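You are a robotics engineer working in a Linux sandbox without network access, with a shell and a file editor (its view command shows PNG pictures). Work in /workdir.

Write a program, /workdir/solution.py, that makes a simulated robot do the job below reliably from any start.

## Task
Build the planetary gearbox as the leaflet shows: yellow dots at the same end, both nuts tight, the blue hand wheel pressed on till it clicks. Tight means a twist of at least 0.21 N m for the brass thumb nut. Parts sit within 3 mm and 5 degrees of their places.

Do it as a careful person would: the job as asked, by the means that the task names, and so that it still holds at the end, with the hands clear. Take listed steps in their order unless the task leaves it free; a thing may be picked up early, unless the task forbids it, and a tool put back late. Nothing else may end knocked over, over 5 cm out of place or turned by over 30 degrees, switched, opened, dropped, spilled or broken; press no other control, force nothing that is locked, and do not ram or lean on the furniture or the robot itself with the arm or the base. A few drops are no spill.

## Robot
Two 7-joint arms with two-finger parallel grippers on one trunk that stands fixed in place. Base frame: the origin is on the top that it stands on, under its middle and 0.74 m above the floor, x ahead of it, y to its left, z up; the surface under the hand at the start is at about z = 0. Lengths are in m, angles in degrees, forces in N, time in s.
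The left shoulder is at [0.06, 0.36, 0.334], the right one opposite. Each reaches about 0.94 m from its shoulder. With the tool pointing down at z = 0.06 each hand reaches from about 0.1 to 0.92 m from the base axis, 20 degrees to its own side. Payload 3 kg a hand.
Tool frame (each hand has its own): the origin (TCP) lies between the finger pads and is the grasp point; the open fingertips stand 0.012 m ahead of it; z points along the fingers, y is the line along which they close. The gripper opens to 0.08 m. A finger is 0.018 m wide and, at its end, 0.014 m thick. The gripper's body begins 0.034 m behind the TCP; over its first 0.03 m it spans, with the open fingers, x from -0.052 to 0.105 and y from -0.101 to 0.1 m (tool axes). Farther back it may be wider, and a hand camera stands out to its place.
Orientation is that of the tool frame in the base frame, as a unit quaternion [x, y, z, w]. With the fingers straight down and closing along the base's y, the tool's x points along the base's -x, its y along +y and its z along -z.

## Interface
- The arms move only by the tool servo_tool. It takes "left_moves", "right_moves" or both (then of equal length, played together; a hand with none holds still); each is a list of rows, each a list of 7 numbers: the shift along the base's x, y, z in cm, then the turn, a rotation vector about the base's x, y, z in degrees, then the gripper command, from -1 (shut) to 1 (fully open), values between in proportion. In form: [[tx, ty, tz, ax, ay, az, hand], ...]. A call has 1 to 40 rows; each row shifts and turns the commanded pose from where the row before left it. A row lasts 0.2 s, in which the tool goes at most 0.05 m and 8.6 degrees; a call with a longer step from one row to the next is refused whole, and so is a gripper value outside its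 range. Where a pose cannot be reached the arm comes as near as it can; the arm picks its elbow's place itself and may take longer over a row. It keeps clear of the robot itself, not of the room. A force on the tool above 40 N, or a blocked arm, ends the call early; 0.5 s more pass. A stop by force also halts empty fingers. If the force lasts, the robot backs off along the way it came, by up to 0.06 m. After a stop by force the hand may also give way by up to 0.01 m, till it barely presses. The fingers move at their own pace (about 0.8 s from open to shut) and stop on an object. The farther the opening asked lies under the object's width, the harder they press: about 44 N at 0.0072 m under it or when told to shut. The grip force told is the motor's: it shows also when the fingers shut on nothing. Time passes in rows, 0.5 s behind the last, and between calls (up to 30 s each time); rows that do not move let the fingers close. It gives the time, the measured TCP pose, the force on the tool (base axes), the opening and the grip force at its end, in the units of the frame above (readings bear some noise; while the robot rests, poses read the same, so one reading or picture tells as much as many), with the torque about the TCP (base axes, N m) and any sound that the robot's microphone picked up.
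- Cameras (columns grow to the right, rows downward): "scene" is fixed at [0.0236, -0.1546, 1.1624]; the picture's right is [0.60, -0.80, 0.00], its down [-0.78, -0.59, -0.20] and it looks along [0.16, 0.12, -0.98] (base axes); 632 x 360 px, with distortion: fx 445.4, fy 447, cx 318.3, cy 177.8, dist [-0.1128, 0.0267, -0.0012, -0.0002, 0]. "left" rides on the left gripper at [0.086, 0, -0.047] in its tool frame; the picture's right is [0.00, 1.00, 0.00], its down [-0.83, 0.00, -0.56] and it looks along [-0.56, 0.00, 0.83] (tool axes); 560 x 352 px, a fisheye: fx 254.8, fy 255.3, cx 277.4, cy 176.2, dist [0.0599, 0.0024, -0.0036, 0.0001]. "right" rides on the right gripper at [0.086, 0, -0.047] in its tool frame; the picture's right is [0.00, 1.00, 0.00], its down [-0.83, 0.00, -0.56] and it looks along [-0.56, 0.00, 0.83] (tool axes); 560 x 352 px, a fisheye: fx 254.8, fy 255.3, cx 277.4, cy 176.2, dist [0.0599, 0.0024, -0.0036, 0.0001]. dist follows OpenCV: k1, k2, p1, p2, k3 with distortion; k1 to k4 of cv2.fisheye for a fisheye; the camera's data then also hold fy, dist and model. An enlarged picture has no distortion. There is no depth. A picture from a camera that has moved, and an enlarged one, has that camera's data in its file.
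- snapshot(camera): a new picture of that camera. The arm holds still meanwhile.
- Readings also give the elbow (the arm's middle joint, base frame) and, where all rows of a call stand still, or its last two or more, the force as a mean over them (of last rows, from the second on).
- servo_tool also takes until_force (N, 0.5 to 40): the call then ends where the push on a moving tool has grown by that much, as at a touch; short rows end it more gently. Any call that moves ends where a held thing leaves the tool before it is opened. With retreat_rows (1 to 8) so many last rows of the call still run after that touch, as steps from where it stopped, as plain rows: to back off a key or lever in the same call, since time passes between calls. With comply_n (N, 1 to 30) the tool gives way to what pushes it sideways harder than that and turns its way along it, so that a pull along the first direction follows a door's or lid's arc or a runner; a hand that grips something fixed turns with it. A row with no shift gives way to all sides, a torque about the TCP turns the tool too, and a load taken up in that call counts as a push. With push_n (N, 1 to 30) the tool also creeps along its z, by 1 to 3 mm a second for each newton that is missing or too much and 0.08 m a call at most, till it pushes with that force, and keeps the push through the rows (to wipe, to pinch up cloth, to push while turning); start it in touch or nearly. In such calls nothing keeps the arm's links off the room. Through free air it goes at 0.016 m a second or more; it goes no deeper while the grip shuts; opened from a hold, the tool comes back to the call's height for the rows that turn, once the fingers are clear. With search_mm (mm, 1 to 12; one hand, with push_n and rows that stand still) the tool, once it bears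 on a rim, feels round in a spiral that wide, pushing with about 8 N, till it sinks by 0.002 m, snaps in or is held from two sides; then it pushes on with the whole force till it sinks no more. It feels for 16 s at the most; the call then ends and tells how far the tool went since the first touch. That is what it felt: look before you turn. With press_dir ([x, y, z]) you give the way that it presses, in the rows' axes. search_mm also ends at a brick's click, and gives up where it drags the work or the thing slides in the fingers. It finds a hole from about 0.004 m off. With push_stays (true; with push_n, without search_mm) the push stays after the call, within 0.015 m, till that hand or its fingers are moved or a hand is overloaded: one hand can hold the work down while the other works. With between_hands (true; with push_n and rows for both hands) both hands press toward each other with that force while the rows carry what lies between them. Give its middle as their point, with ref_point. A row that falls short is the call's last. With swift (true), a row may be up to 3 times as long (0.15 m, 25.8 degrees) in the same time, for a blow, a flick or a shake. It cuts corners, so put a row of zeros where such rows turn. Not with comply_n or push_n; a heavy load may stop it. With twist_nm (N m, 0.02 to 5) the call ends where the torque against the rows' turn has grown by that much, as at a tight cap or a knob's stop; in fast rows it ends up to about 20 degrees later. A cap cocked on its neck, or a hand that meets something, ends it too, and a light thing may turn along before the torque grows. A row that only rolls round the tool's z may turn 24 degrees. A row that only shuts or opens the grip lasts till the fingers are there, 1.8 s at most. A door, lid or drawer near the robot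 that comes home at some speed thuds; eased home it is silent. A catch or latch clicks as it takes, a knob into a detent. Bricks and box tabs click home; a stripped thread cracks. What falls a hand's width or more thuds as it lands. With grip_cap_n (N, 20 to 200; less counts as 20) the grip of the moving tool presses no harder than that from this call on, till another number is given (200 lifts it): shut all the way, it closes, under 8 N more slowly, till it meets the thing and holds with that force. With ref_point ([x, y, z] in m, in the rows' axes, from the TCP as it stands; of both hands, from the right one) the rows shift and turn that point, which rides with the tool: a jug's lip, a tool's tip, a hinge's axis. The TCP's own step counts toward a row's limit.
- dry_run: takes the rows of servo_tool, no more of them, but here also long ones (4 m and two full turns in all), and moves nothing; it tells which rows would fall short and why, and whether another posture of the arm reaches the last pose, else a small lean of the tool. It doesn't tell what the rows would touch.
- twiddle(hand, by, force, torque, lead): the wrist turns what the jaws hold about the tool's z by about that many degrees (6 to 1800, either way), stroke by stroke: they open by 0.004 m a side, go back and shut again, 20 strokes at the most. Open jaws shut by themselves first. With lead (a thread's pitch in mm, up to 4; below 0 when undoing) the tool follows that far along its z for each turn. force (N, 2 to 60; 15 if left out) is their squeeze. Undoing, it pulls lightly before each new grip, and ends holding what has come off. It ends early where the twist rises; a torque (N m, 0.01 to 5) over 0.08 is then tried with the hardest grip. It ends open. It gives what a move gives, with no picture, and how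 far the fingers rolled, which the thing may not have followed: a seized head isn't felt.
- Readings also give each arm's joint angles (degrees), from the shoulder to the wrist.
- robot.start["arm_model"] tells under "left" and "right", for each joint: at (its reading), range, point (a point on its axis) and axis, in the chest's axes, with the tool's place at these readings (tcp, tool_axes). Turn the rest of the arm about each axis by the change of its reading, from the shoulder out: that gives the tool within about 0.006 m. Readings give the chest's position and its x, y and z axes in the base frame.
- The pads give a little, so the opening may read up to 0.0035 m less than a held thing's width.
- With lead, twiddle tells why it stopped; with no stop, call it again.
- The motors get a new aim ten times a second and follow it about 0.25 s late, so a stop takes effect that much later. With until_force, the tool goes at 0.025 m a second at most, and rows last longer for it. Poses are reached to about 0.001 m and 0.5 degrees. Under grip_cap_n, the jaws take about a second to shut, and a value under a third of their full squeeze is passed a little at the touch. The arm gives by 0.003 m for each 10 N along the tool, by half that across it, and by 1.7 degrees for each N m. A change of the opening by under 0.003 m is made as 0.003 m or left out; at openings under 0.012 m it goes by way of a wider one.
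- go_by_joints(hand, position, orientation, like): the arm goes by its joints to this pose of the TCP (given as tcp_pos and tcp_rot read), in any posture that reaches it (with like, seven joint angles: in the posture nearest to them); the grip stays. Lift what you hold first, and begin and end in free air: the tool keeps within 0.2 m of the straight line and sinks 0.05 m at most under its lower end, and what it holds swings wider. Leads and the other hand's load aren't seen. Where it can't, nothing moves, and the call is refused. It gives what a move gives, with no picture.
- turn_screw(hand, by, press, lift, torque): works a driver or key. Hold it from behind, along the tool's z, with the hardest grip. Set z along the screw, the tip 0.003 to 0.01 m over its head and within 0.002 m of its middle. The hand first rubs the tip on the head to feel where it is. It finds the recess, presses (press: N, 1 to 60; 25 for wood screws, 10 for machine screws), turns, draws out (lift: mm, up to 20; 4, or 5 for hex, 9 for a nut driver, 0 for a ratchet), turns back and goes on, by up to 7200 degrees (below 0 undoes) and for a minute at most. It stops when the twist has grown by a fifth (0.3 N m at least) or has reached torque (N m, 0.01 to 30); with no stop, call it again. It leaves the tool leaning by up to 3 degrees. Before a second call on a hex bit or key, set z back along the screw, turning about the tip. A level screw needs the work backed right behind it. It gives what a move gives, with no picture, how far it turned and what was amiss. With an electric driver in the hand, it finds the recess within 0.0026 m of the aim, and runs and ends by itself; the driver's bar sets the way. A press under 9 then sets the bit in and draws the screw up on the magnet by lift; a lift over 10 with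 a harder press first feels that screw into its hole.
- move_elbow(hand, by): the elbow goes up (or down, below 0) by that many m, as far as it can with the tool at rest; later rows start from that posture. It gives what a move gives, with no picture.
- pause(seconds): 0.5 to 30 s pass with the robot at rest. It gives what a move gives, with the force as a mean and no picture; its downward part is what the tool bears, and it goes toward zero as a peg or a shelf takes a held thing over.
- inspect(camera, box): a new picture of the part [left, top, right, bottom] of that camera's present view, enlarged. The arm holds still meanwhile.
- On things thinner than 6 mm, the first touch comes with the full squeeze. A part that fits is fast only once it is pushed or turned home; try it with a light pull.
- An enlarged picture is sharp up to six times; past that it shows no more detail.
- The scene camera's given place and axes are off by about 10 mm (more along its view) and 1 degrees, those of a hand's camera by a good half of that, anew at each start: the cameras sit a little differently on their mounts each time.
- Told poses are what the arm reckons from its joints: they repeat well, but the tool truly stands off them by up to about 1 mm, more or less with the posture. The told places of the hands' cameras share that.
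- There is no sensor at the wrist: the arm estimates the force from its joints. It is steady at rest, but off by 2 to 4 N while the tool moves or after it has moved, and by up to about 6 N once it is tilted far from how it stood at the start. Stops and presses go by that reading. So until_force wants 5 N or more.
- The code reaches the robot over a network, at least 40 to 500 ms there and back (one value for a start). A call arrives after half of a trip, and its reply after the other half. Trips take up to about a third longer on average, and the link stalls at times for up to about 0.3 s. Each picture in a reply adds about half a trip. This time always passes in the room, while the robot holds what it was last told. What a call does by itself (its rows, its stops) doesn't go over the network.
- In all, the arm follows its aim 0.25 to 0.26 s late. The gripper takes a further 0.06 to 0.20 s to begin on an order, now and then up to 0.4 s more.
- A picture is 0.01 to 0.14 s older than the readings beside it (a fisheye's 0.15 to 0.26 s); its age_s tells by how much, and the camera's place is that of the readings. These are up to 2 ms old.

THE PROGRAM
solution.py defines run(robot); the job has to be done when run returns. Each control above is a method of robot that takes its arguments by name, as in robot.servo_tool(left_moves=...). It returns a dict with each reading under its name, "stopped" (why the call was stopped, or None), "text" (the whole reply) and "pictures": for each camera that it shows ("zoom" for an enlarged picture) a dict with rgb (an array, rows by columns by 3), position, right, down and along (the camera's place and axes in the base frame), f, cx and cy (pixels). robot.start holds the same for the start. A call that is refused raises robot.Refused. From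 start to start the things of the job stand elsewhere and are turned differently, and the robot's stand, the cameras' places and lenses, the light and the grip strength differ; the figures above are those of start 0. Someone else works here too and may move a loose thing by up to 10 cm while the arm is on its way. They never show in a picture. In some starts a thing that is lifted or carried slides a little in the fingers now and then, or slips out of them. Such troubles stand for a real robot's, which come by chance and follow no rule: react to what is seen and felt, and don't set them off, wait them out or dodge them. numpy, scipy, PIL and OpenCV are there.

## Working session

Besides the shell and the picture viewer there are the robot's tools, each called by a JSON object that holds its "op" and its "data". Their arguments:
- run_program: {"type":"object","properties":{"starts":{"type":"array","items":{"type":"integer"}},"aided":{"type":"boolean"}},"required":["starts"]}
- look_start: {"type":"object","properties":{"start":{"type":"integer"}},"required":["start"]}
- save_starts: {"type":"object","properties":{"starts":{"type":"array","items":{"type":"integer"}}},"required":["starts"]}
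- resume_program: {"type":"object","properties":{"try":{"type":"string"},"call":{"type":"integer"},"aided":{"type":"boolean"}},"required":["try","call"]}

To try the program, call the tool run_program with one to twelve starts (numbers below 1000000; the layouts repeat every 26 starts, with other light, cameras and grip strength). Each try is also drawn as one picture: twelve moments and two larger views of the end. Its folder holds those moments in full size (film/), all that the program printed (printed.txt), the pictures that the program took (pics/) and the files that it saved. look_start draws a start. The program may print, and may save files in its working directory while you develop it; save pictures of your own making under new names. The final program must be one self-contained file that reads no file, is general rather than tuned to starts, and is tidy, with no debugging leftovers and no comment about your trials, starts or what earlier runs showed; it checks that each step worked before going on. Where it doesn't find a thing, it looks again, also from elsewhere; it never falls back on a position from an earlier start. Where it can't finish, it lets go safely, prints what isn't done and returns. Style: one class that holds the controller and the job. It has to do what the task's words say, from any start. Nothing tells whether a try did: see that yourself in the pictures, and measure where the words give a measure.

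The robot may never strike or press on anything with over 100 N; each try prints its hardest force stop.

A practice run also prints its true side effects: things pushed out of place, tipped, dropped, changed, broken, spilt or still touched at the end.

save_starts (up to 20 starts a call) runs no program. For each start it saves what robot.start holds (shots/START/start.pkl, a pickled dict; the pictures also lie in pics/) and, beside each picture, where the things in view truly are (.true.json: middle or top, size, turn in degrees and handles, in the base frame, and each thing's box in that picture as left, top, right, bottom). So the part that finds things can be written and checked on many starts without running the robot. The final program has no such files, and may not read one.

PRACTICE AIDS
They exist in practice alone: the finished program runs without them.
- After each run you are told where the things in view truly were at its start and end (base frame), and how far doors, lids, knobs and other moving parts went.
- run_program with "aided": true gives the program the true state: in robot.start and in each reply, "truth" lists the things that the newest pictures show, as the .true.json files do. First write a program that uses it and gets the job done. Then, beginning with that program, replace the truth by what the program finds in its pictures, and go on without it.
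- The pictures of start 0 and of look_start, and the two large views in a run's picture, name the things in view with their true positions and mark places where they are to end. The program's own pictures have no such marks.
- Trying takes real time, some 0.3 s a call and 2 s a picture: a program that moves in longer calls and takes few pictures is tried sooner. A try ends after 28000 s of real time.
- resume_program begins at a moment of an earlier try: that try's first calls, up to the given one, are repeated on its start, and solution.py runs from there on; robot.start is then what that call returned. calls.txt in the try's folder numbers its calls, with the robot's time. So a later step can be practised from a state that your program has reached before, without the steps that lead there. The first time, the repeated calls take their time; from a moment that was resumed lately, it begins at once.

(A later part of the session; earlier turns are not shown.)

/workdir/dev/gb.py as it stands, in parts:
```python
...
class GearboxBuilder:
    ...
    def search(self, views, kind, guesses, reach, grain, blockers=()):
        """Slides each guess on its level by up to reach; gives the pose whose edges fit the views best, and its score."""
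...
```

{"op": "run_program", "data": {"starts": [81,86,93,95,96,97,99,100,102], "aided": true}}

```text
start 81: the program ran to its end; ended at 1509 s after 1038 calls; force stops 0; side effects: none; picture: runs/056_start81/film.png
truly, at the start (base frame, m): gearbox base middle [0.114, -0.16, 0.049], turned -100.0 degrees; sun gear middle [0.178, 0.084, 0.01], turned -27.0 degrees; planet gear middle [0.282, 0.182, 0.01], turned 104.0 degrees; planet gear middle [0.08, 0.108, 0.01], turned 31.0 degrees; planet gear middle [0.348, 0.356, 0.01], turned -1.0 degrees; planet gear middle [0.341, 0.06, 0.01], turned 40.0 degrees; planet gear middle [0.251, 0.126, 0.01], turned -163.0 degrees; planet gear middle [0.198, 0.285, 0.01], turned 178.0 degrees; lower ring gear middle [0.444, 0.215, 0.032], turned -179.0 degrees; upper ring gear middle [0.552, -0.392, 0.027], turned -139.0 degrees; pin bridge middle [0.441, -0.07, 0.013], turned -101.0 degrees; bearing bridge middle [0.318, -0.087, 0.004], turned 89.0 degrees; spacer sleeve middle [0.251, -0.204, 0.013], turned 11.0 degrees; spacer sleeve middle [0.193, -0.354, 0.013], turned -81.0 degrees; spacer sleeve middle [0.233, -0.032, 0.013], turned 76.0 degrees; spacer sleeve middle [0.349, -0.332, 0.013], turned -151.0 degrees
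truly, at the end (base frame, m): gearbox base middle [0.112, -0.164, 0.049], turned -101.0 degrees; planet gear middle [0.137, -0.155, 0.056], turned 132.0 degrees; planet gear middle [0.106, -0.19, 0.056], turned -15.0 degrees; planet gear middle [0.107, -0.19, 0.024], turned 118.0 degrees; planet gear middle [0.09, -0.147, 0.056], turned -146.0 degrees; lower ring gear middle [0.112, -0.163, 0.046], turned 115.0 degrees; upper ring gear middle [0.112, -0.163, 0.073], turned -29.0 degrees; pin bridge middle [0.11, -0.168, 0.052], turned -101.0 degrees; bearing bridge middle [0.111, -0.167, 0.076], turned -101.0 degrees; spacer sleeve middle [0.098, -0.232, 0.026], turned -11.0 degrees; spacer sleeve middle [0.098, -0.232, 0.059], turned 139.0 degrees; ball bearing middle [0.112, -0.163, 0.08], turned -51.0 degrees; brass thumb nut middle [0.098, -0.232, 0.091], turned -121.0 degrees; brass thumb nut middle [0.42, -0.255, 0.008], turned -142.0 degrees; hand wheel middle [0.423, 0.069, 0.01], turned -21.0 degrees
The spacer sleeve slipped out of the fingers.
Stopped, because dev time limit. Not done: thumb nut, thumb nut, hand wheel.

start 86: the program ran to its end; ended at 780 s after 474 calls; force stops 0; side effects: none; picture: runs/056_start86/film.png
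truly, at the start (base frame, m): gearbox base middle [0.317, -0.301, 0.049], turned -86.0 degrees; sun gear middle [0.163, -0.177, 0.01], turned 70.0 degrees; planet gear middle [0.102, -0.172, 0.01], turned 120.0 degrees; planet gear middle [0.069, -0.115, 0.01], turned 169.0 degrees; planet gear middle [0.183, -0.04, 0.01], turned -20.0 degrees; planet gear middle [0.331, -0.066, 0.01], turned -94.0 degrees; planet gear middle [0.315, 0.012, 0.01], turned -1.0 degrees; planet gear middle [0.196, 0.098, 0.01], turned -28.0 degrees; lower ring gear middle [0.42, 0.011, 0.032], turned -5.0 degrees; upper ring gear middle [0.441, -0.582, 0.027], turned 112.0 degrees; pin bridge middle [0.443, -0.222, 0.013], turned -88.0 degrees; bearing bridge middle [0.44, -0.415, 0.004], turned -78.0 degrees; spacer sleeve middle [0.282, -0.135, 0.013], turned 9.0 degrees; spacer sleeve middle [0.178, -0.328, 0.013], turned -95.0 degrees; spacer sleeve middle [0.259, -0.584, 0.013], turned 136.0 degrees; ball bearing middle [0.634, -0.488, 0.006], turned -104.0 degrees
truly, at the end (base frame, m): gearbox base middle [0.317, -0.302, 0.049], turned -86.0 degrees; sun gear middle [0.317, -0.302, 0.024], turned 84.0 degrees; planet gear middle [0.339, -0.286, 0.056], turned 134.0 degrees; planet gear middle [0.319, -0.328, 0.056], turned -35.0 degrees; planet gear middle [0.339, -0.286, 0.024], turned 93.0 degrees; planet gear middle [0.319, -0.328, 0.024], turned -172.0 degrees; planet gear middle [0.293, -0.29, 0.024], turned -5.0 degrees; planet gear middle [0.293, -0.289, 0.056], turned -13.0 degrees; lower ring gear middle [0.318, -0.302, 0.046], turned -31.0 degrees; upper ring gear middle [0.317, -0.301, 0.073], turned 146.0 degrees; pin bridge middle [0.317, -0.305, 0.052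], turned -86.0 degrees; bearing bridge middle [0.32, -0.304, 0.092], turned -83.0 degrees; spacer sleeve middle [0.322, -0.371, 0.026], turned -57.0 degrees; spacer sleeve middle [0.312, -0.24, 0.026], turned -73.0 degrees; spacer sleeve middle [0.312, -0.239, 0.059], turned -117.0 degrees; spacer sleeve middle [0.322, -0.371, 0.059], turned -120.0 degrees
The bearing bridge slipped out of the fingers.
Stopped, because a bearing bridge was not found. Not done: bearing bridge, ball bearing, thumb nut, thumb nut, hand wheel.

start 93: the program ran to its end; ended at 1086 s after 672 calls; force stops 0; side effects: none; picture: runs/056_start93/film.png
truly, at the start (base frame, m): gearbox base middle [0.278, -0.155, 0.049], turned 0.0 degrees; sun gear middle [0.175, 0.034, 0.01], turned 81.0 degrees; planet gear middle [0.119, -0.041, 0.01], turned 155.0 degrees; planet gear middle [0.216, 0.134, 0.01], turned 134.0 degrees; planet gear middle [0.194, 0.234, 0.01], turned -41.0 degrees; planet gear middle [0.232, 0.034, 0.01], turned 156.0 degrees; planet gear middle [0.295, 0.055, 0.01], turned 67.0 degrees; planet gear middle [0.364, 0.24, 0.01], turned 116.0 degrees; lower ring gear middle [0.412, 0.068, 0.032], turned -139.0 degrees; upper ring gear middle [0.455, -0.566, 0.027], turned 111.0 degrees; pin bridge middle [0.435, -0.104, 0.013], turned -87.0 degrees; bearing bridge middle [0.43, -0.36, 0.004], turned -86.0 degrees; spacer sleeve middle [0.32, -0.395, 0.013], turned -10.0 degrees; spacer sleeve middle [0.156, -0.3, 0.013], turned -14.0 degrees; ball bearing middle [0.259, -0.307, 0.006], turned -117.0 degrees; brass thumb nut middle [0.34, -0.345, 0.008], turned -44.0 degrees
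truly, at the end (base frame, m): gearbox base middle [0.278, -0.155, 0.049], turned 0.0 degrees; planet gear middle [0.305, -0.154, 0.056], turned -151.0 degrees; planet gear middle [0.265, -0.131, 0.056], turned 136.0 degrees; planet gear middle [0.265, -0.178, 0.056], turned 88.0 degrees; planet gear middle [0.305, -0.155, 0.024], turned 174.0 degrees; planet gear middle [0.265, -0.131, 0.024], turned 77.0 degrees; planet gear middle [0.265, -0.178, 0.024], turned -163.0 degrees; lower ring gear middle [0.278, -0.155, 0.046], turned -170.0 degrees; upper ring gear middle [0.278, -0.154, 0.073], turned 169.0 degrees; pin bridge middle [0.283, -0.154, 0.052], turned 0.0 degrees; bearing bridge middle [0.283, -0.154, 0.076], turned 0.0 degrees; spacer sleeve middle [0.216, -0.155, 0.026], turned 61.0 degrees; spacer sleeve middle [0.348, -0.154, 0.059], turned -151.0 degrees; spacer sleeve middle [0.349, -0.154, 0.026], turned -180.0 degrees; spacer sleeve middle [0.217, -0.155, 0.059], turned -180.0 degrees; ball bearing middle [0.278, -0.154, 0.08], turned -116.0 degrees
The nut took a twist of 0.25 N m.
The nut took a twist of 0.27 N m.
The gearbox is built: both nuts are tight and the hand wheel has clicked.

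start 95: the program ran to its end; ended at 1163 s after 615 calls; force stops 0; side effects: none; picture: runs/056_start95/film.png
truly, at the start (base frame, m): gearbox base middle [0.274, -0.099, 0.049], turned -97.0 degrees; sun gear middle [0.241, 0.11, 0.01], turned -51.0 degrees; planet gear middle [0.094, -0.005, 0.01], turned 42.0 degrees; planet gear middle [0.114, 0.196, 0.01], turned -77.0 degrees; planet gear middle [0.194, 0.22, 0.01], turned -92.0 degrees; planet gear middle [0.303, 0.122, 0.01], turned 102.0 degrees; planet gear middle [0.289, 0.193, 0.01], turned -131.0 degrees; planet gear middle [0.256, 0.316, 0.01], turned 80.0 degrees; lower ring gear middle [0.431, 0.245, 0.032], turned 149.0 degrees; upper ring gear middle [0.542, -0.43, 0.027], turned -99.0 degrees; pin bridge middle [0.423, 0.031, 0.013], turned -96.0 degrees; bearing bridge middle [0.418, -0.173, 0.004], turned 81.0 degrees; spacer sleeve middle [0.151, -0.037, 0.013], turned 82.0 degrees; spacer sleeve middle [0.255, -0.426, 0.013], turned -31.0 degrees; spacer sleeve middle [0.209, -0.275, 0.013], turned -99.0 degrees; spacer sleeve middle [0.358, -0.314, 0.013], turned 43.0 degrees
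truly, at the end (base frame, m): gearbox base middle [0.273, -0.099, 0.049], turned -97.0 degrees; planet gear middle [0.252, -0.082, 0.056], turned 78.0 degrees; planet gear middle [0.299, -0.088, 0.056], turned -18.0 degrees; planet gear middle [0.27, -0.125, 0.056], turned -18.0 degrees; planet gear middle [0.27, -0.125, 0.024], turned 11.0 degrees; planet gear middle [0.298, -0.088, 0.024], turned -109.0 degrees; planet gear middle [0.252, -0.082, 0.024], turned 33.0 degrees; lower ring gear middle [0.274, -0.098, 0.046], turned 104.0 degrees; upper ring gear middle [0.274, -0.098, 0.073], turned -17.0 degrees; pin bridge middle [0.273, -0.102, 0.052], turned -97.0 degrees; bearing bridge middle [0.273, -0.102, 0.076], turned -97.0 degrees; spacer sleeve middle [0.265, -0.168, 0.059], turned 37.0 degrees; ball bearing middle [0.274, -0.098, 0.08], turned 104.0 degrees; brass thumb nut middle [0.264, -0.168, 0.087], turned 127.0 degrees; brass thumb nut middle [0.281, -0.037, 0.087], turned -84.0 degrees; hand wheel middle [0.274, -0.098, 0.097], turned 71.0 degrees
The ball bearing slipped out of the fingers.
The nut took a twist of 0.28 N m.
The nut took a twist of 0.28 N m.
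The gearbox is built: both nuts are tight and the hand wheel has clicked.

start 96: the program ran to its end; ended at 400 s after 282 calls; force stops 0; side effects: none; picture: runs/056_start96/film.png
truly, at the start (base frame, m): gearbox base middle [0.244, -0.345, 0.049], turned 80.0 degrees; sun gear middle [0.1, -0.222, 0.01], turned -97.0 degrees; planet gear middle [0.227, -0.182, 0.01], turned -171.0 degrees; planet gear middle [0.175, -0.094, 0.01], turned -131.0 degrees; planet gear middle [0.177, 0.043, 0.01], turned -65.0 degrees; planet gear middle [0.317, -0.067, 0.01], turned -180.0 degrees; planet gear middle [0.234, -0.031, 0.01], turned -112.0 degrees; planet gear middle [0.253, 0.129, 0.01], turned -119.0 degrees; lower ring gear middle [0.422, -0.002, 0.032], turned 123.0 degrees; upper ring gear middle [0.478, -0.709, 0.027], turned -56.0 degrees; pin bridge middle [0.42, -0.24, 0.013], turned -7.0 degrees; bearing bridge middle [0.438, -0.381, 0.004], turned -76.0 degrees; spacer sleeve middle [0.293, -0.132, 0.013], turned -163.0 degrees; spacer sleeve middle [0.402, -0.596, 0.013], turned -120.0 degrees; spacer sleeve middle [0.352, -0.405, 0.013], turned -170.0 degrees; spacer sleeve middle [0.446, -0.535, 0.013], turned -55.0 degrees
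truly, at the end (base frame, m): gearbox base middle [0.244, -0.345, 0.049], turned 80.0 degrees; planet gear middle [0.177, 0.043, 0.01], turned -65.0 degrees; planet gear middle [0.264, -0.362, 0.024], turned 90.0 degrees; planet gear middle [0.234, -0.031, 0.01], turned -112.0 degrees; planet gear middle [0.253, 0.129, 0.01], turned -119.0 degrees; lower ring gear middle [0.234, -0.344, 0.055], turned 119.0 degrees; upper ring gear middle [0.478, -0.709, 0.027], turned -56.0 degrees; pin bridge middle [0.42, -0.24, 0.013], turned -7.0 degrees; bearing bridge middle [0.438, -0.381, 0.004], turned -76.0 degrees; spacer sleeve middle [0.293, -0.132, 0.013], turned -163.0 degrees; spacer sleeve middle [0.402, -0.596, 0.013], turned -120.0 degrees; spacer sleeve middle [0.352, -0.405, 0.013], turned -170.0 degrees; spacer sleeve middle [0.446, -0.535, 0.013], turned -55.0 degrees; ball bearing middle [0.19, -0.574, 0.006], turned 53.0 degrees; brass thumb nut middle [0.359, -0.497, 0.008], turned -43.0 degrees; brass thumb nut middle [0.32, -0.696, 0.008], turned -122.0 degrees
Stopped, because a lower ring gear was not found. Not done: lower ring gear, spacer sleeve, spacer sleeve, pin bridge, planet gear, planet gear, planet gear, upper ring gear, spacer sleeve, spacer sleeve, bearing bridge, ball bearing, thumb nut, thumb nut, hand wheel.

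start 97: the program ran to its end; ended at 1424 s after 737 calls; force stops 0; side effects: none; picture: runs/056_start97/film.png
truly, at the start (base frame, m): gearbox base middle [0.273, -0.202, 0.049], turned -94.0 degrees; sun gear middle [0.207, -0.048, 0.01], turned 79.0 degrees; planet gear middle [0.259, 0.014, 0.01], turned 120.0 degrees; planet gear middle [0.149, 0.062, 0.01], turned 148.0 degrees; planet gear middle [0.101, 0.191, 0.01], turned -115.0 degrees; planet gear middle [0.434, 0.051, 0.01], turned -19.0 degrees; planet gear middle [0.336, 0.029, 0.01], turned 79.0 degrees; planet gear middle [0.234, 0.106, 0.01], turned -162.0 degrees; lower ring gear middle [0.545, 0.14, 0.032], turned -60.0 degrees; upper ring gear middle [0.567, -0.487, 0.027], turned -4.0 degrees; pin bridge middle [0.435, -0.104, 0.013], turned -87.0 degrees; bearing bridge middle [0.42, -0.311, 0.004], turned 112.0 degrees; spacer sleeve middle [0.204, -0.576, 0.013], turned 163.0 degrees; spacer sleeve middle [0.301, -0.528, 0.013], turned 33.0 degrees; spacer sleeve middle [0.16, -0.26, 0.013], turned -77.0 degrees; spacer sleeve middle [0.194, -0.394, 0.013], turned 168.0 degrees
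truly, at the end (base frame, m): gearbox base middle [0.273, -0.201, 0.049], turned -95.0 degrees; sun gear middle [0.272, -0.201, 0.024], turned 92.0 degrees; planet gear middle [0.271, -0.228, 0.024], turned 74.0 degrees; planet gear middle [0.271, -0.228, 0.056], turned 113.0 degrees; planet gear middle [0.251, -0.185, 0.056], turned -65.0 degrees; planet gear middle [0.25, -0.187, 0.024], turned -47.0 degrees; planet gear middle [0.297, -0.19, 0.024], turned 84.0 degrees; planet gear middle [0.297, -0.189, 0.057], turned -101.0 degrees; lower ring gear middle [0.272, -0.202, 0.046], turned -110.0 degrees; upper ring gear middle [0.272, -0.202, 0.073], turned 102.0 degrees; pin bridge middle [0.272, -0.205, 0.052], turned -95.0 degrees; bearing bridge middle [0.272, -0.205, 0.076], turned -95.0 degrees; spacer sleeve middle [0.267, -0.271, 0.059], turned -112.0 degrees; spacer sleeve middle [0.278, -0.14, 0.026], turned 108.0 degrees; spacer sleeve middle [0.267, -0.271, 0.026], turned 179.0 degrees; spacer sleeve middle [0.277, -0.14, 0.059], turned 81.0 degrees
The nut took a twist of 0.32 N m.
The nut took a twist of 0.26 N m.
The gearbox is built: both nuts are tight and the hand wheel has clicked.

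start 99: the program ran to its end; ended at 1160 s after 595 calls; force stops 0; side effects: none; picture: runs/056_start99/film.png
truly, at the start (base frame, m): gearbox base middle [0.245, -0.136, 0.049], turned 90.0 degrees; sun gear middle [0.304, 0.124, 0.01], turned 90.0 degrees; planet gear middle [0.11, 0.027, 0.01], turned -99.0 degrees; planet gear middle [0.135, 0.135, 0.01], turned -21.0 degrees; planet gear middle [0.128, 0.229, 0.01], turned 78.0 degrees; planet gear middle [0.226, 0.12, 0.01], turned 165.0 degrees; planet gear middle [0.311, 0.198, 0.01], turned -126.0 degrees; planet gear middle [0.22, 0.261, 0.01], turned -139.0 degrees; lower ring gear middle [0.451, 0.205, 0.032], turned -55.0 degrees; upper ring gear middle [0.46, -0.475, 0.027], turned 99.0 degrees; pin bridge middle [0.411, 0.02, 0.013], turned -87.0 degrees; bearing bridge middle [0.411, -0.236, 0.004], turned -89.0 degrees; spacer sleeve middle [0.361, -0.14, 0.013], turned 10.0 degrees; spacer sleeve middle [0.067, -0.046, 0.013], turned -62.0 degrees; spacer sleeve middle [0.245, -0.378, 0.013], turned -115.0 degrees; spacer sleeve middle [0.277, -0.328, 0.013], turned -4.0 degrees
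truly, at the end (base frame, m): gearbox base middle [0.243, -0.134, 0.049], turned 93.0 degrees; sun gear middle [0.243, -0.134, 0.024], turned 9.0 degrees; planet gear middle [0.11, 0.027, 0.01], turned -99.0 degrees; planet gear middle [0.22, -0.149, 0.024], turned 37.0 degrees; planet gear middle [0.128, 0.229, 0.01], turned 78.0 degrees; planet gear middle [0.241, -0.107, 0.024], turned -148.0 degrees; planet gear middle [0.267, -0.147, 0.024], turned -59.0 degrees; planet gear middle [0.22, 0.261, 0.01], turned -139.0 degrees; lower ring gear middle [0.249, -0.129, 0.055], turned -92.0 degrees; upper ring gear middle [0.46, -0.475, 0.027], turned 99.0 degrees; pin bridge middle [0.413, 0.016, 0.013], turned -76.0 degrees; bearing bridge middle [0.411, -0.236, 0.004], turned -89.0 degrees; spacer sleeve middle [0.239, -0.064, 0.027], turned 13.0 degrees; spacer sleeve middle [0.067, -0.046, 0.013], turned -62.0 degrees; spacer sleeve middle [0.245, -0.378, 0.013], turned -115.0 degrees; spacer sleeve middle [0.246, -0.196, 0.027], turned 19.0 degrees
Stopped, because the pin bridge would not go on. Not done: pin bridge, planet gear, planet gear, planet gear, upper ring gear, spacer sleeve, spacer sleeve, bearing bridge, ball bearing, thumb nut, thumb nut, hand wheel.

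start 100: the program ran to its end; ended at 1041 s after 582 calls; force stops 0; side effects: none; picture: runs/056_start100/film.png
truly, at the start (base frame, m): gearbox base middle [0.208, -0.104, 0.049], turned 2.0 degrees; sun gear middle [0.115, 0.096, 0.01], turned 128.0 degrees; planet gear middle [0.172, 0.046, 0.01], turned 76.0 degrees; planet gear middle [0.114, 0.211, 0.01], turned -30.0 degrees; planet gear middle [0.33, 0.25, 0.01], turned 101.0 degrees; planet gear middle [0.343, 0.117, 0.01], turned 172.0 degrees; planet gear middle [0.233, 0.14, 0.01], turned 178.0 degrees; planet gear middle [0.275, 0.27, 0.01], turned 173.0 degrees; lower ring gear middle [0.457, 0.207, 0.032], turned -132.0 degrees; upper ring gear middle [0.525, -0.404, 0.027], turned 22.0 degrees; pin bridge middle [0.36, 0.0, 0.013], turned 88.0 degrees; bearing bridge middle [0.422, -0.188, 0.004], turned -82.0 degrees; spacer sleeve middle [0.489, -0.147, 0.013], turned 22.0 degrees; spacer sleeve middle [0.454, -0.013, 0.013], turned -21.0 degrees; spacer sleeve middle [0.327, -0.173, 0.013], turned 167.0 degrees; spacer sleeve middle [0.497, -0.273, 0.013], turned 102.0 degrees
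truly, at the end (base frame, m): gearbox base middle [0.207, -0.103, 0.049], turned 1.0 degrees; planet gear middle [0.194, -0.126, 0.056], turned 78.0 degrees; planet gear middle [0.234, -0.102, 0.056], turned 104.0 degrees; planet gear middle [0.193, -0.08, 0.024], turned -93.0 degrees; planet gear middle [0.193, -0.08, 0.056], turned -114.0 degrees; lower ring gear middle [0.206, -0.102, 0.046], turned 175.0 degrees; upper ring gear middle [0.206, -0.102, 0.073], turned 55.0 degrees; pin bridge middle [0.211, -0.103, 0.052], turned 1.0 degrees; bearing bridge middle [0.211, -0.102, 0.076], turned 1.0 degrees; spacer sleeve middle [0.145, -0.104, 0.059], turned -137.0 degrees; spacer sleeve middle [0.145, -0.105, 0.026], turned -118.0 degrees; spacer sleeve middle [0.277, -0.101, 0.026], turned 168.0 degrees; spacer sleeve middle [0.276, -0.101, 0.059], turned 93.0 degrees; ball bearing middle [0.206, -0.102, 0.08], turned 114.0 degrees; brass thumb nut middle [0.277, -0.101, 0.087], turned -112.0 degrees; brass thumb nut middle [0.145, -0.104, 0.087], turned 82.0 degrees
The nut took a twist of 0.42 N m.
The nut took a twist of 0.29 N m.
The gearbox is built: both nuts are tight and the hand wheel has clicked.

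start 102: the program ran to its end; ended at 1010 s after 651 calls; force stops 0; side effects: none; picture: runs/056_start102/film.png
truly, at the start (base frame, m): gearbox base middle [0.29, -0.083, 0.049], turned -91.0 degrees; sun gear middle [0.2, 0.008, 0.01], turned 11.0 degrees; planet gear middle [0.12, 0.066, 0.01], turned 55.0 degrees; planet gear middle [0.069, 0.16, 0.01], turned -136.0 degrees; planet gear middle [0.21, 0.148, 0.01], turned 137.0 degrees; planet gear middle [0.249, 0.081, 0.01], turned 175.0 degrees; planet gear middle [0.3, 0.196, 0.01], turned -102.0 degrees; planet gear middle [0.214, 0.31, 0.01], turned -25.0 degrees; lower ring gear middle [0.48, 0.209, 0.032], turned -101.0 degrees; upper ring gear middle [0.458, -0.359, 0.027], turned -174.0 degrees; pin bridge middle [0.437, 0.019, 0.013], turned -101.0 degrees; bearing bridge middle [0.441, -0.163, 0.004], turned 114.0 degrees; spacer sleeve middle [0.088, -0.158, 0.013], turned 147.0 degrees; spacer sleeve middle [0.189, -0.307, 0.013], turned 31.0 degrees; spacer sleeve middle [0.247, -0.322, 0.013], turned -80.0 degrees; spacer sleeve middle [0.315, -0.413, 0.013], turned 111.0 degrees
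truly, at the end (base frame, m): gearbox base middle [0.289, -0.083, 0.049], turned -91.0 degrees; sun gear middle [0.289, -0.083, 0.024], turned 40.0 degrees; planet gear middle [0.289, -0.11, 0.056], turned 146.0 degrees; planet gear middle [0.313, -0.07, 0.056], turned 172.0 degrees; planet gear middle [0.313, -0.07, 0.024], turned 139.0 degrees; planet gear middle [0.289, -0.11, 0.024], turned 90.0 degrees; planet gear middle [0.266, -0.07, 0.024], turned -78.0 degrees; planet gear middle [0.266, -0.07, 0.056], turned -44.0 degrees; lower ring gear middle [0.289, -0.083, 0.046], turned -147.0 degrees; upper ring gear middle [0.289, -0.083, 0.073], turned -126.0 degrees; pin bridge middle [0.289, -0.087, 0.052], turned -91.0 degrees; bearing bridge middle [0.29, -0.087, 0.076], turned -91.0 degrees; spacer sleeve middle [0.29, -0.022, 0.026], turned -114.0 degrees; spacer sleeve middle [0.29, -0.021, 0.059], turned -61.0 degrees; spacer sleeve middle [0.288, -0.153, 0.026], turned -47.0 degrees; spacer sleeve middle [0.288, -0.154, 0.059], turned 172.0 degrees
The nut took a twist of 0.36 N m.
The nut took a twist of 0.38 N m.
The gearbox is built: both nuts are tight and the hand wheel has clicked.
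```

```bash
cd /workdir
for s in 96 99; do echo == $s; awk '/PLAN lower ring/{f=1} f' runs/056_start$s/log.txt | head -n 26 | cut -c1-200; done
```

```text
== 96
[176 251s 294r] PLAN lower ring gear left 2.01 False [421.65  -1.98] [  42.   12.    3.  135.   -1.   32. -103.]
[180 256s 299r] close lower ring gear [ 0.8  -0.23  0.  ] 0.9
[183 259s 301r] at grip [ 0.65 -0.09 -0.1 ] None
[184 260s 302r] gripped 7.2 22.4 [-0.6, -0.3, 0.2]
[185 262s 303r] station 1.33 0.0 [ 31.  76.  82.  75. -74.  86. -45.]
[189 268s 310r]   true load [ -0.08   0.32 -31.6 ] [96. 97. 64.] {'yaw': 122.0, 'tilt': 0, 'foot_top_z': [0.125, 0.189]}
[190 268s 312r] in hand 0 [-0.1  -0.08  0.63  0.35 -0.24 -0.  ] 0.9
[191 268s 313r] base [-0.01 -0.01  0.15 -0.04 -0.03 -0.04] 0.98
[193 271s 316r] above [-0.19  0.21 22.43  0.09  0.02 -0.14] [-0.2, -1.0, -0.2] [-0.05, -0.15, 0.17] 7.2
[194 274s 319r] down [-0.49  0.61 10.63  0.09  0.02 -0.14] [0.9, -0.2, 0.7] [0.09, -0.07, 0.28] 7.2
[195 276s 322r] down [-0.29  0.01  8.83 -0.3   0.15  0.  ] [0.3, -0.5, 5.5] [-0.09, -0.13, 0.1] 7.2
[196 278s 326r] down [-0.19 -0.19  8.73 -0.16  0.07 -0.14] [0.7, 2.3, 6.6] [-0.1, -0.15, 0.1] 7.2
[198 280s 329r] turned 0.35
[199 282s 332r] down [-0.09 -0.19  8.33  0.12 -0.09 -2.64] [0.4, 2.4, 5.5] [-0.05, -0.11, 0.24] 7.2
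[201 284s 335r] turned -0.35
[202 286s 338r] down [-0.19 -0.39  8.03 -0.06  0.1   2.73] [3.8, -0.3, 6.7] [0.13, 0.03, 0.21] 7.2
[204 288s 341r] turned 0.18
[205 291s 345r] down [-1.29  0.81  9.73 -0.35 -0.1  -1.33] [3.5, -3.3, 4.9] [-0.11, 0.06, 0.15] 7.2
[207 293s 348r] turned -0.18
[208 295s 352r] down [-1.49  0.81  9.83 -0.05  0.1   1.42] [3.8, -2.1, 5.1] [-0.12, -0.17, 0.19] 7.2
[210 297s 355r] turned 0.5
[211 299s 358r] down [-2.89  0.91 10.53 -0.02 -0.01 -4.42] [4.9, -2.7, 5.1] [-0.03, -0.35, 0.08] 7.2
[213 301s 361r] turned -0.5
[216 305s 367r] seated [-0.03 -0.24  0.1   0.16  0.12 -0.  ] 0.31
[217 305s 368r] base [ 0.04  0.1  -0.06 -0.04 -0.05  0.04] 0.91
[219 306s 372r]   stop: stopped in row 19 (left hand): the force on the tool changed by as much as was asked; the comma
== 99
[148 259s 282r] PLAN lower ring gear left 0.72 False [450.04 205.03] [  7.   0.  14. 153.  -0.  27.  43.]
[151 264s 287r] close lower ring gear [0.26 0.48 0.  ] 0.91
[154 268s 290r] at grip [ 0.39 -0.52  0.3 ] None
[155 269s 291r] gripped 7.0 45.0 [2.2, -0.1, -0.1]
[156 271s 293r] station 0.26 0.0 [ 56.  10.  14. 131.  -3.  40.  43.]
[158 275s 296r]   true load [ -0.22  -0.7  -31.8 ] [96. 97. 64.] {'yaw': -105.0, 'tilt': 0, 'foot_top_z': [0.125, 0.189]}
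[159 275s 298r] in hand 0 [-0.05 -0.44  0.46 -0.03  0.27  0.  ] 0.89
[160 275s 299r] base [ 0.4  -0.67  0.08  0.01  0.1   0.08] 0.98
[162 279s 301r] above [-0.42 -0.04 22.26  0.13 -0.11  0.02] [0.8, 1.5, -0.6] [-0.21, 0.14, 0.1] 7.0
[163 281s 304r] down [-0.62 -0.24 10.76  0.13 -0.11  0.02] [1.6, 0.7, -2.0] [-0.12, 0.18, 0.18] 7.0
[164 284s 307r] down [-0.62 -0.04  7.66  0.05  0.03  0.02] [1.5, 1.9, 4.9] [-0.03, 0.26, 0.23] 7.0
[165 286s 310r] down [-0.72 -0.04  7.46  0.02 -0.08  0.02] [1.5, 2.3, 5.4] [-0.07, 0.22, 0.22] 7.0
[167 289s 314r] turned 0.35
[168 291s 317r] down [-0.42 -0.24  8.06  0.02 -0.08 -3.15] [-0.2, 1.1, 4.6] [0.05, 0.17, 0.02] 7.0
[170 293s 320r] turned -0.35
[171 296s 323r] down [0.78 0.16 8.86 0.07 0.14 2.88] [-1.1, 1.9, 5.7] [-0.15, 0.55, 0.03] 7.0
[173 298s 326r] turned 0.18
[174 301s 329r] down [ 0.98  0.46  8.86  0.16  0.   -1.15] [-0.8, 0.8, 5.1] [-0.14, 0.39, 0.04] 7.0
[176 303s 334r] turned -0.18
[177 306s 339r] down [ 1.48  0.86  8.96 -0.18  0.09  1.33] [-3.3, -0.4, 6.0] [-0.22, 0.21, 0.08] 7.0
[179 308s 342r] turned 0.5
[180 310s 347r] down [ 2.58  1.76 10.56  0.19  0.12 -3.84] [-2.1, -0.8, 5.7] [-0.26, 0.28, -0.01] 7.0
[182 313s 352r] turned -0.5
[185 317s 360r] seated [ 0.22 -0.02  0.86 -0.5   0.41 -0.  ] 0.47
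[185 317s 360r] saved s5 360
[185 317s 365r] PLAN spacer sleeve left 3.04 False [ 360.18 -139.98] [ 53.  25.   6. 120.  -4.  35.  37.]
```

```bash
cd /workdir; awk '/PLAN bearing bridge/{f=1} f' runs/056_start86/log.txt | head -n 14 | cut -c1-220; echo; awk '/PLAN thumb/{f=1} f' runs/056_start81/log.txt | cut -c1-200 | (head -n 24; echo ...; tail -n 14)
```

```text
[375 612s 794r] PLAN bearing bridge left 9.02 False [ 439.35 -410.92] [  77.   68.  -21.   59.   12.   28. -161.]
[381 627s 805r] close bearing bridge [-0.09  0.01  0.  ] 0.95
[384 631s 808r] at grip [ 0.44  0.42 -0.49] None
[385 632s 809r] gripped 46.3 34.1 [-0.6, 1.4, 1.3]
[386 634s 811r] station 1.9 0.0 [  79.   35.  -12.  110.  -18.    7. -145.]
[388 637s 814r]   true load [4.05 2.27 0.25] [155.  47.   8.] {'yaw': -85.0, 'tilt': 8, 'foot_top_z': [0.113, 0.141]}
[389 637s 816r] in hand 0 [ 0.53  0.1  -0.38 -0.39 -0.29  2.46] 0.59
[390 637s 817r] base [-1.18  0.28 -0.03 -0.    0.   -0.03] 1.0
[392 640s 821r] above [ 0.09  0.62 32.92 -0.17  0.08 -0.3 ] [-0.1, 0.5, 2.4] [-0.1, 0.11, 0.06] 46.3
[393 642s 832r] down [-0.11  0.32 22.92 -0.5   0.18  0.14] [-0.1, 1.4, 4.3] [-0.01, 0.02, -0.18] 46.1
[394 646s 852r] down [-0.31  0.52 18.12 -0.31 -0.1   0.4 ] [-0.1, 2.1, 4.5] [0.01, -0.06, -0.2] 46.1
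[395 650s 867r] down [-0.41  0.62 16.62 -0.35 -0.09  0.55] [-0.1, 2.3, 5.1] [0.05, -0.03, -0.28] 46.1
[397 652s 879r] turned 0.35
[398 655s 897r] down [ 0.59  1.02 17.42  0.07  0.21 -0.4 ] [-0.7, 4.2, 5.6] [-0.04, -0.08, -0.06] 46.1

[510 810s 1094r] PLAN thumb nut left 8.36 False [ 261.29 -304.28] [ 42.  44.  31. 103.  15.  27.  97.]
[515 822s 1101r] close thumb nut [-1.26  0.76  0.  ] 0.76
[518 825s 1103r] at grip [-0.04 -0.17 -0.19] None
[519 827s 1104r] gripped 26.9 29.8 [0.9, 0.5, 1.8]
[520 828s 1105r] station 2.59 0.0 [ 37.  28.  47. 128.  21.  20.  95.]
REFUSED go_by_joints [ 34.  23.  50. 128.  23.  25.  96.] it found no way there; nothing moved
REFUSED go_by_joints [ 34.  23.  50. 128.  23.  25.  96.] it found no way there; nothing moved
REFUSED go_by_joints [ 34.  23.  50. 128.  23.  25.  96.] it found no way there; nothing moved
[522 831s 1108r] station 2.97 0.0 [ 27.  34.  55. 129.   2.  18. 109.]
REFUSED go_by_joints [ 22.  30.  61. 129.   4.  23. 109.] it found no way there; nothing moved
REFUSED go_by_joints [ 22.  30.  61. 129.   4.  23. 109.] it found no way there; nothing moved
REFUSED go_by_joints [ 22.  30.  61. 129.   4.  23. 109.] it found no way there; nothing moved
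[524 834s 1111r] station 3.02 0.0 [ 25.  36.  58. 127. -95.  28. -97.]
REFUSED go_by_joints [  21.   31.   63.  129.  -86.   28. -103.] it found no way there; nothing moved
[533 847s 1124r] in hand 0 [ 0.23 -0.05  0.34 -0.16  0.26  0.  ] 0.88
[534 847s 1125r] base [-0.44 -0.61  0.05  0.    0.    0.02] 0.99
[536 849s 1126r] above [-0.39  0.2  22.94  0.17 -0.15 -0.04] [0.5, 1.0, 0.3] [-0.32, 0.0, -0.05] 26.9
[537 851s 1133r] down [-0.09  0.   11.54  0.17 -0.15 -0.04] [-0.6, 0.8, 0.6] [-0.26, 0.08, 0.03] 26.9
[538 853s 1145r] down [ 0.01 -0.3   7.74  0.08 -0.09 -0.06] [0.1, 1.3, 5.6] [-0.35, 0.04, 0.13] 26.9
[541 856s 1156r] seated [ 0.37 -0.16  8.12  0.02  0.35  0.  ] 0.93
[541 856s 1157r] screwing left 1.46 [  8.  63.  73. 127. -93.  33.  29.]
[546 865s 1164r] base [ 0.67  0.03  0.05  0.   -0.01 -0.1 ] 0.32
[551 875s 1172r] base found [ 114.88 -160.01    0.  ] -99.62
[551 875s 1172r] screwing left 1.48 [ 32.  30.  51. 132.   7.   9. -61.]
...
    ~~~~~~~~~~~^^^^^^
  File "/workdir/dev/gb.py", line 1724, in fasten
    tight = self.screw_down(hand, station)
  File "/workdir/dev/gb.py", line 1695, in screw_down
    if self.tighten(hand, high - low):
       ~~~~~~~~~~~~^^^^^^^^^^^^^^^^^^
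  File "/workdir/dev/gb.py", line 1662, in tighten
    self.note('  released', turned, readings[-1], twists[-1])
    ~~~~~~~~~^^^^^^^^^^^^^^^^^^^^^^^^^^^^^^^^^^^^^^^^^^^^^^^^
  File "/workdir/dev/dbg.py", line 29, in note
    if time.time()-s.t0>getattr(s,'limit',3300) and not getattr(s,'over',0): s.over=1; raise Stuck('dev time limit')
                                                                                       ^^^^^^^^^^^^^^^^^^^^^^^^^^^^^
RuntimeError: dev time limit
```

```bash
cd /workdir; cat > dev/rings.py <<'EOF'
import re,glob,sys
for f in sorted(glob.glob('/workdir/runs/0[45]*/log.txt')):
    L=open(f).read().split('\n'); kind=None; out={}
    for l in L:
        m=re.search(r'PLAN (\w+ \w+)',l)
        if m: kind=m.group(1)
        if kind and kind==sys.argv[1]:
            if '] down' in l:
                a=[float(x) for x in re.findall(r'-?\d+\.\d*',l.split('down')[1])]; out.setdefault(kind,[]).append(f'{a[2]:.1f}')
            if '] turned' in l: out[kind].append('T'+l.split()[-1])
            if 'gripped' in l: out.setdefault(kind,[]).append('g'+l.split()[5][:2])
    if out and any(x[0]=='T' for x in out[sys.argv[1]]): print(f[14:25],*out[sys.argv[1]])
    elif out: print(f[14:25],'ok',end='; ')
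EOF
python3 dev/rings.py "lower ring" | cut -c1-400; echo; echo; python3 dev/rings.py "upper ring" | cut -c1-400
```

```text
043_start15 g41 11.3 11.1 T0.35 12.2 T-0.35 3.7 3.7 T0.18 3.8 3.8 T-0.18 3.5 3.5 T0.5 3.6 3.6 T-0.5
043_start17 ok; 043_start18 ok; 043_start20 ok; 043_start23 g22 9.5 9.4 T0.35 8.8 8.6 T-0.35 8.8 6.3 3.0 1.2
043_start25 ok; 043_start3/ g30 2.9 2.7 T0.35 2.6 2.7 T-0.35 2.8 2.7 T0.18 2.5 2.5 T-0.18 2.5 2.5 T0.5 2.9 2.7 T-0.5
043_start4/ ok; 043_start8/ g43 8.4 8.2 T0.35 9.8 T-0.35 1.0
046_start41 g29 g38 9.6 9.6 T0.35 0.7
046_start57 g45 9.3 8.8 T0.35 0.8
046_start58 g30 8.9 8.9 T0.35 0.4
046_start59 g28 6.8 6.4 T0.35 7.2 6.8 T-0.35 0.4
046_start62 g26 g26 g26 g26 9.2 9.2 T0.35 0.4
046_start66 ok; 046_start68 g20 g25 9.9 9.1 T0.35 2.9 2.3 T-0.35 1.6 0.6
046_start69 ok; 046_start73 g27 10.5 10.1 T0.35 10.1 10.1 T-0.35 8.7 2.6 1.3 T0.18 1.4 1.2
048_start31 g28 10.4 8.6 8.4 T0.35 9.4 9.4 T-0.35 10.9 5.7 0.4
048_start33 ok; 048_start37 g44 11.3 9.6 9.4 T0.35 0.8
048_start38 g41 10.5 1.3 1.3 T0.35 1.3 T-0.35
048_start45 g37 10.7 8.1 8.0 T0.35 9.1 T-0.35 0.3
048_start48 g33 11.2 8.5 7.5 T0.35 8.3 T-0.35 7.2 7.0 T0.18 7.2 T-0.18 7.1 6.5 T0.5 7.4 T-0.5
048_start50 ok; 048_start52 g31 11.2 9.1 9.0 T0.35 0.4
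048_start65 g27 10.9 9.2 9.1 T0.35 8.5 7.4 T-0.35 7.6 T0.18 0.5
056_start10 ok; 056_start10 ok; 056_start81 ok; 056_start86 ok; 056_start93 ok; 056_start95 g27 10.6 9.4 T0.35 8.6 0.5
056_start96 g22 10.6 8.8 8.7 T0.35 8.3 T-0.35 8.0 T0.18 9.7 T-0.18 9.8 T0.5 10.5 T-0.5
056_start97 g29 11.7 8.3 7.9 T0.35 6.6 6.6 T-0.35 6.4 T0.18 6.5 T-0.18 6.5 T0.5 5.7 T-0.5 3.6 T0.35 3.3 2.8 T-0.35 2.8 T0.18 2.3 T-0.18 1.4 1.4 T0.5 2.2 T-0.5
056_start99 g45 10.8 7.7 7.5 T0.35 8.1 T-0.35 8.9 T0.18 8.9 T-0.18 9.0 T0.5 10.6 T-0.5


043_start15 g41 15.4 8.4 5.2 2.7 2.2 T0.35 -0.1
043_start17 ok; 043_start18 g27 17.8 12.8 8.6 8.6 T0.35 8.6 7.5 T-0.35 9.0 8.9 T0.18 7.8 6.7 T-0.18 8.8 8.7 T0.5 8.7 7.5 T-0.5
043_start20 ok; 043_start23 ok; 043_start25 ok; 043_start3/ g30 10.8 9.2 9.2 T0.35 4.7 -0.0
043_start4/ ok; 043_start8/ ok; 046_start41 ok; 046_start57 ok; 046_start58 ok; 046_start62 ok; 046_start66 g30 8.2 8.0 T0.35 3.8 -0.0
046_start68 ok; 046_start69 g38 11.9 8.7 8.6 T0.35 6.1 6.1 T-0.35 0.6
046_start73 ok; 048_start31 ok; 048_start33 ok; 048_start37 g44 12.8 7.0 6.8 T0.35 1.4 -0.1
048_start38 ok; 048_start45 g38 12.1 8.6 8.3 T0.35 8.6 8.5 T-0.35 8.5 8.4 T0.18 8.4 6.7 6.0 T-0.18 5.5 5.2 T0.5 6.8 T-0.5 1.2
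048_start50 ok; 048_start52 ok; 048_start65 g27 12.2 8.1 8.1 T0.35 -0.2
056_start10 ok; 056_start10 ok; 056_start81 ok; 056_start86 ok; 056_start93 ok; 056_start95 ok; 056_start97 g29 11.7 5.9 5.6 T0.35 5.5 5.2 T-0.35 5.8 T0.18 5.1 4.4 T-0.18 5.8 T0.5 3.8 0.7
```

```bash
cd /workdir; ls runs/056_start99/fit1[3-8]*; python3 - <<'EOF'
import cv2,numpy as np
R='runs/056_start99/'
import glob
F=sorted(glob.glob(R+'fit1[3-8]*.jpg'))
F=[f for f in F if int(f[-7:-4]) in (148,147,146,145,159,160,185)][-4:]
print(F)
cv2.imwrite('dev/m.png',np.concatenate([cv2.resize(cv2.imread(f),(480,480)) for f in F],1))
EOF
```

```text
runs/056_start99/fit132.jpg
runs/056_start99/fit140.jpg
runs/056_start99/fit141.jpg
runs/056_start99/fit148.jpg
runs/056_start99/fit151.jpg
runs/056_start99/fit159.jpg
runs/056_start99/fit160.jpg
runs/056_start99/fit185.jpg
runs/056_start99/fit188.jpg
['runs/056_start99/fit148.jpg', 'runs/056_start99/fit159.jpg', 'runs/056_start99/fit160.jpg', 'runs/056_start99/fit185.jpg']
```

View /workdir/dev/m.png

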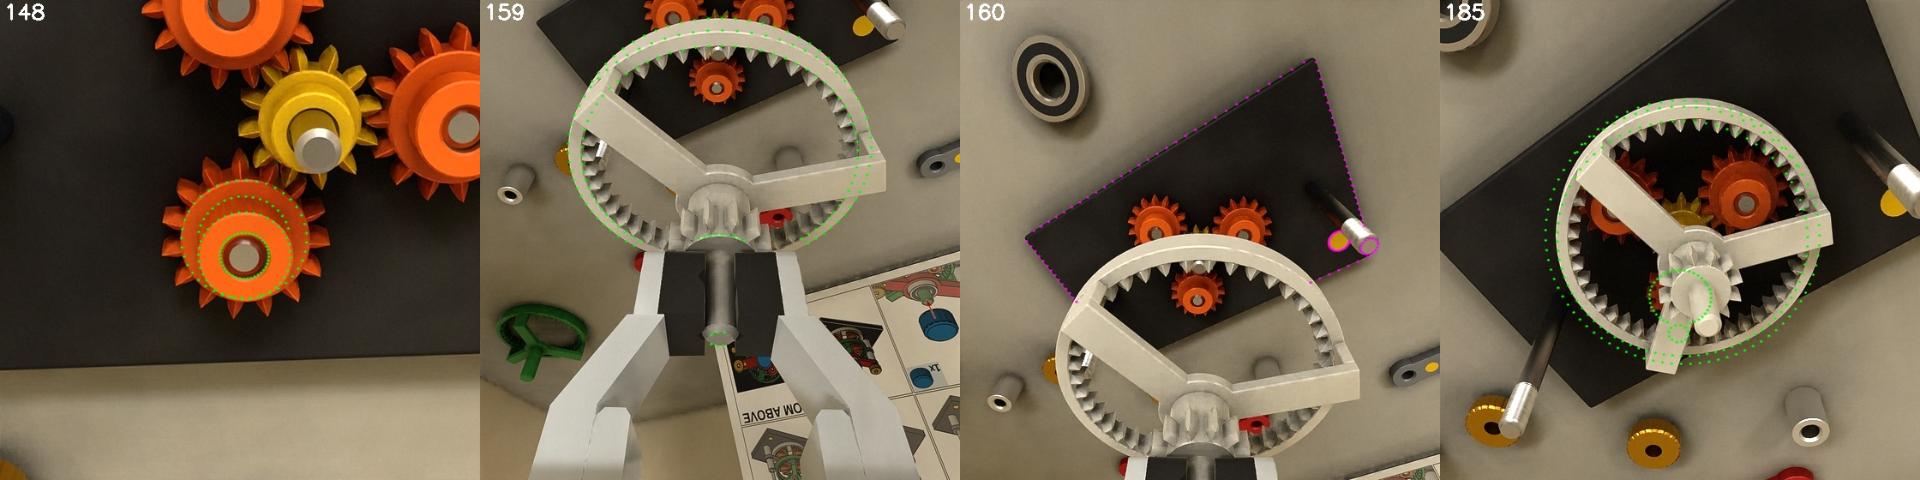

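```bash
cd /workdir; cat > dev/sups.py <<'EOF'
import re,glob,sys,collections,numpy as np
S=collections.defaultdict(list)
for f in sorted(glob.glob('/workdir/runs/0[4-9]*/log.txt')):
    if int(f[14:17])<int(sys.argv[1]): continue
    kind=None
    for l in open(f):
        m=re.search(r'PLAN (\w+ \w+)',l)
        if m: kind=m.group(1)
        for key in ('in hand 0 ','seated'):
            if '] '+key in l and kind: S[key,kind].append((float(l.split()[-1]),f[14:17]+'_'+f[23:f.index('/log')]+':'+l.split()[0][1:]))
for k in sorted(S):
    v=sorted(S[k]); print(k,len(v),'med',v[len(v)//2][0],'q10',v[len(v)//10][0],*[f'{a}@{b}' for a,b in v[:4]])
EOF
python3 dev/sups.py 46; awk '/PLAN bearing bridge/{f=1} f' runs/056_start86/log.txt | sed -n '15,24p' | cut -c1-180; python3 - <<'EOF'
import cv2,numpy as np,glob
R='runs/056_start86/'
F=[f for f in sorted(glob.glob(R+'fit*.jpg')) if 380<int(f[-7:-4])<425]
print(F)
cv2.imwrite('dev/m.png',np.concatenate([cv2.resize(cv2.imread(f),(480,480)) for f in F[1:5]],1))
EOF
```

```text
('in hand 0 ', 'ball bearing') 19 med 0.75 q10 0.67 0.65@056_97:495 0.67@048_33:620 0.67@048_50:433 0.68@056_95:446
('in hand 0 ', 'bearing bridge') 20 med 0.8 q10 0.68 0.59@056_86:389 0.66@048_50:410 0.68@056_95:396 0.69@056_102:412
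('in hand 0 ', 'hand wheel') 18 med 0.78 q10 0.6 0.56@048_37:667 0.6@048_33:901 0.64@056_95:605 0.64@056_97:727
('in hand 0 ', 'lower ring') 29 med 0.85 q10 0.81 0.25@046_62:182 0.41@046_62:165 0.81@046_58:171 0.81@048_52:165
('in hand 0 ', 'pin bridge') 32 med 0.73 q10 0.68 0.58@056_95:220 0.62@046_57:281 0.63@046_62:265 0.68@046_58:232
('in hand 0 ', 'planet gear') 155 med 0.9 q10 0.8 0.51@046_66:116 0.61@056_81:361 0.68@048_37:318 0.68@056_81:281
('in hand 0 ', 'spacer sleeve') 96 med 0.9 q10 0.78 0.0@048_31:342 0.66@046_62:407 0.7@056_95:200 0.71@056_97:249
('in hand 0 ', 'sun gear') 27 med 0.77 q10 0.73 0.69@056_81:76 0.72@048_48:75 0.73@048_37:91 0.73@056_95:70
('in hand 0 ', 'thumb nut') 40 med 0.97 q10 0.76 0.0@048_31:517 0.0@048_31:538 0.0@048_31:558 0.0@048_31:579
('in hand 0 ', 'upper ring') 23 med 0.81 q10 0.72 0.68@048_45:422 0.7@056_86:327 0.72@056_97:386 0.73@048_50:341
('seated', 'ball bearing') 19 med 0.77 q10 0.71 0.67@056_97:505 0.71@056_81:510 0.71@056_95:455 0.74@048_33:629
('seated', 'bearing bridge') 19 med 0.88 q10 0.83 0.8@056_97:479 0.83@048_37:423 0.84@056_93:435 0.85@046_41:434
('seated', 'hand wheel') 18 med 0.74 q10 0.65 0.61@048_38:605 0.65@046_41:630 0.7@056_100:580 0.7@056_95:613
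('seated', 'lower ring') 29 med 0.89 q10 0.47 0.31@056_96:216 0.33@056_96:223 0.47@056_99:185 0.64@056_97:210
('seated', 'pin bridge') 24 med 0.86 q10 0.8 0.75@046_57:288 0.8@046_58:240 0.8@056_95:229 0.81@046_62:272
('seated', 'planet gear') 152 med 0.82 q10 0.73 0.54@056_97:344 0.6@056_100:296 0.61@048_37:145 0.66@046_58:139
('seated', 'spacer sleeve') 96 med 0.98 q10 0.85 0.34@046_73:205 0.7@056_102:367 0.76@046_68:208 0.76@048_48:236
('seated', 'sun gear') 27 med 0.76 q10 0.7 0.67@056_97:105 0.68@046_41:84 0.7@046_57:83 0.7@056_93:100
('seated', 'thumb nut') 73 med 0.9 q10 0.82 0.72@056_100:559 0.76@048_52:496 0.77@046_41:520 0.77@056_97:599
('seated', 'upper ring') 24 med 0.81 q10 0.77 0.72@056_86:335 0.75@048_52:333 0.77@046_66:342 0.78@056_100:318
[400 657s 909r] turned -0.35
[401 661s 926r] down [ 0.79  1.32 17.22  0.09  0.05 -0.29] [-0.6, 3.5, 6.2] [-0.06, -0.05, -0.04] 45.8
[403 663s 937r] turned 0.18
[404 666s 954r] down [ 0.49  1.12 17.32  0.08 -0.24  0.13] [-1.7, 3.8, 5.8] [-0.04, -0.12, 0.02] 45.8
[406 669s 964r] turned -0.18
[407 672s 980r] down [ 0.49  1.12 17.22 -0.07 -0.04  0.09] [-1.2, 3.4, 6.3] [0.05, -0.09, 0.0] 45.8
[409 674s 991r] turned 0.5
[410 678s 1006r] down [ 0.39  1.12 17.32 -0.12 -0.14  0.08] [-0.9, 3.6, 6.3] [-0.01, -0.04, -0.06] 45.8
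[412 680s 1015r] turned -0.5
[413 680s 1021r]   stop: stopped in row 3 (left hand): the held thing left the tool; the commanded pose is now the measu
['runs/056_start86/fit381.jpg', 'runs/056_start86/fit389.jpg', 'runs/056_start86/fit390.jpg']
```

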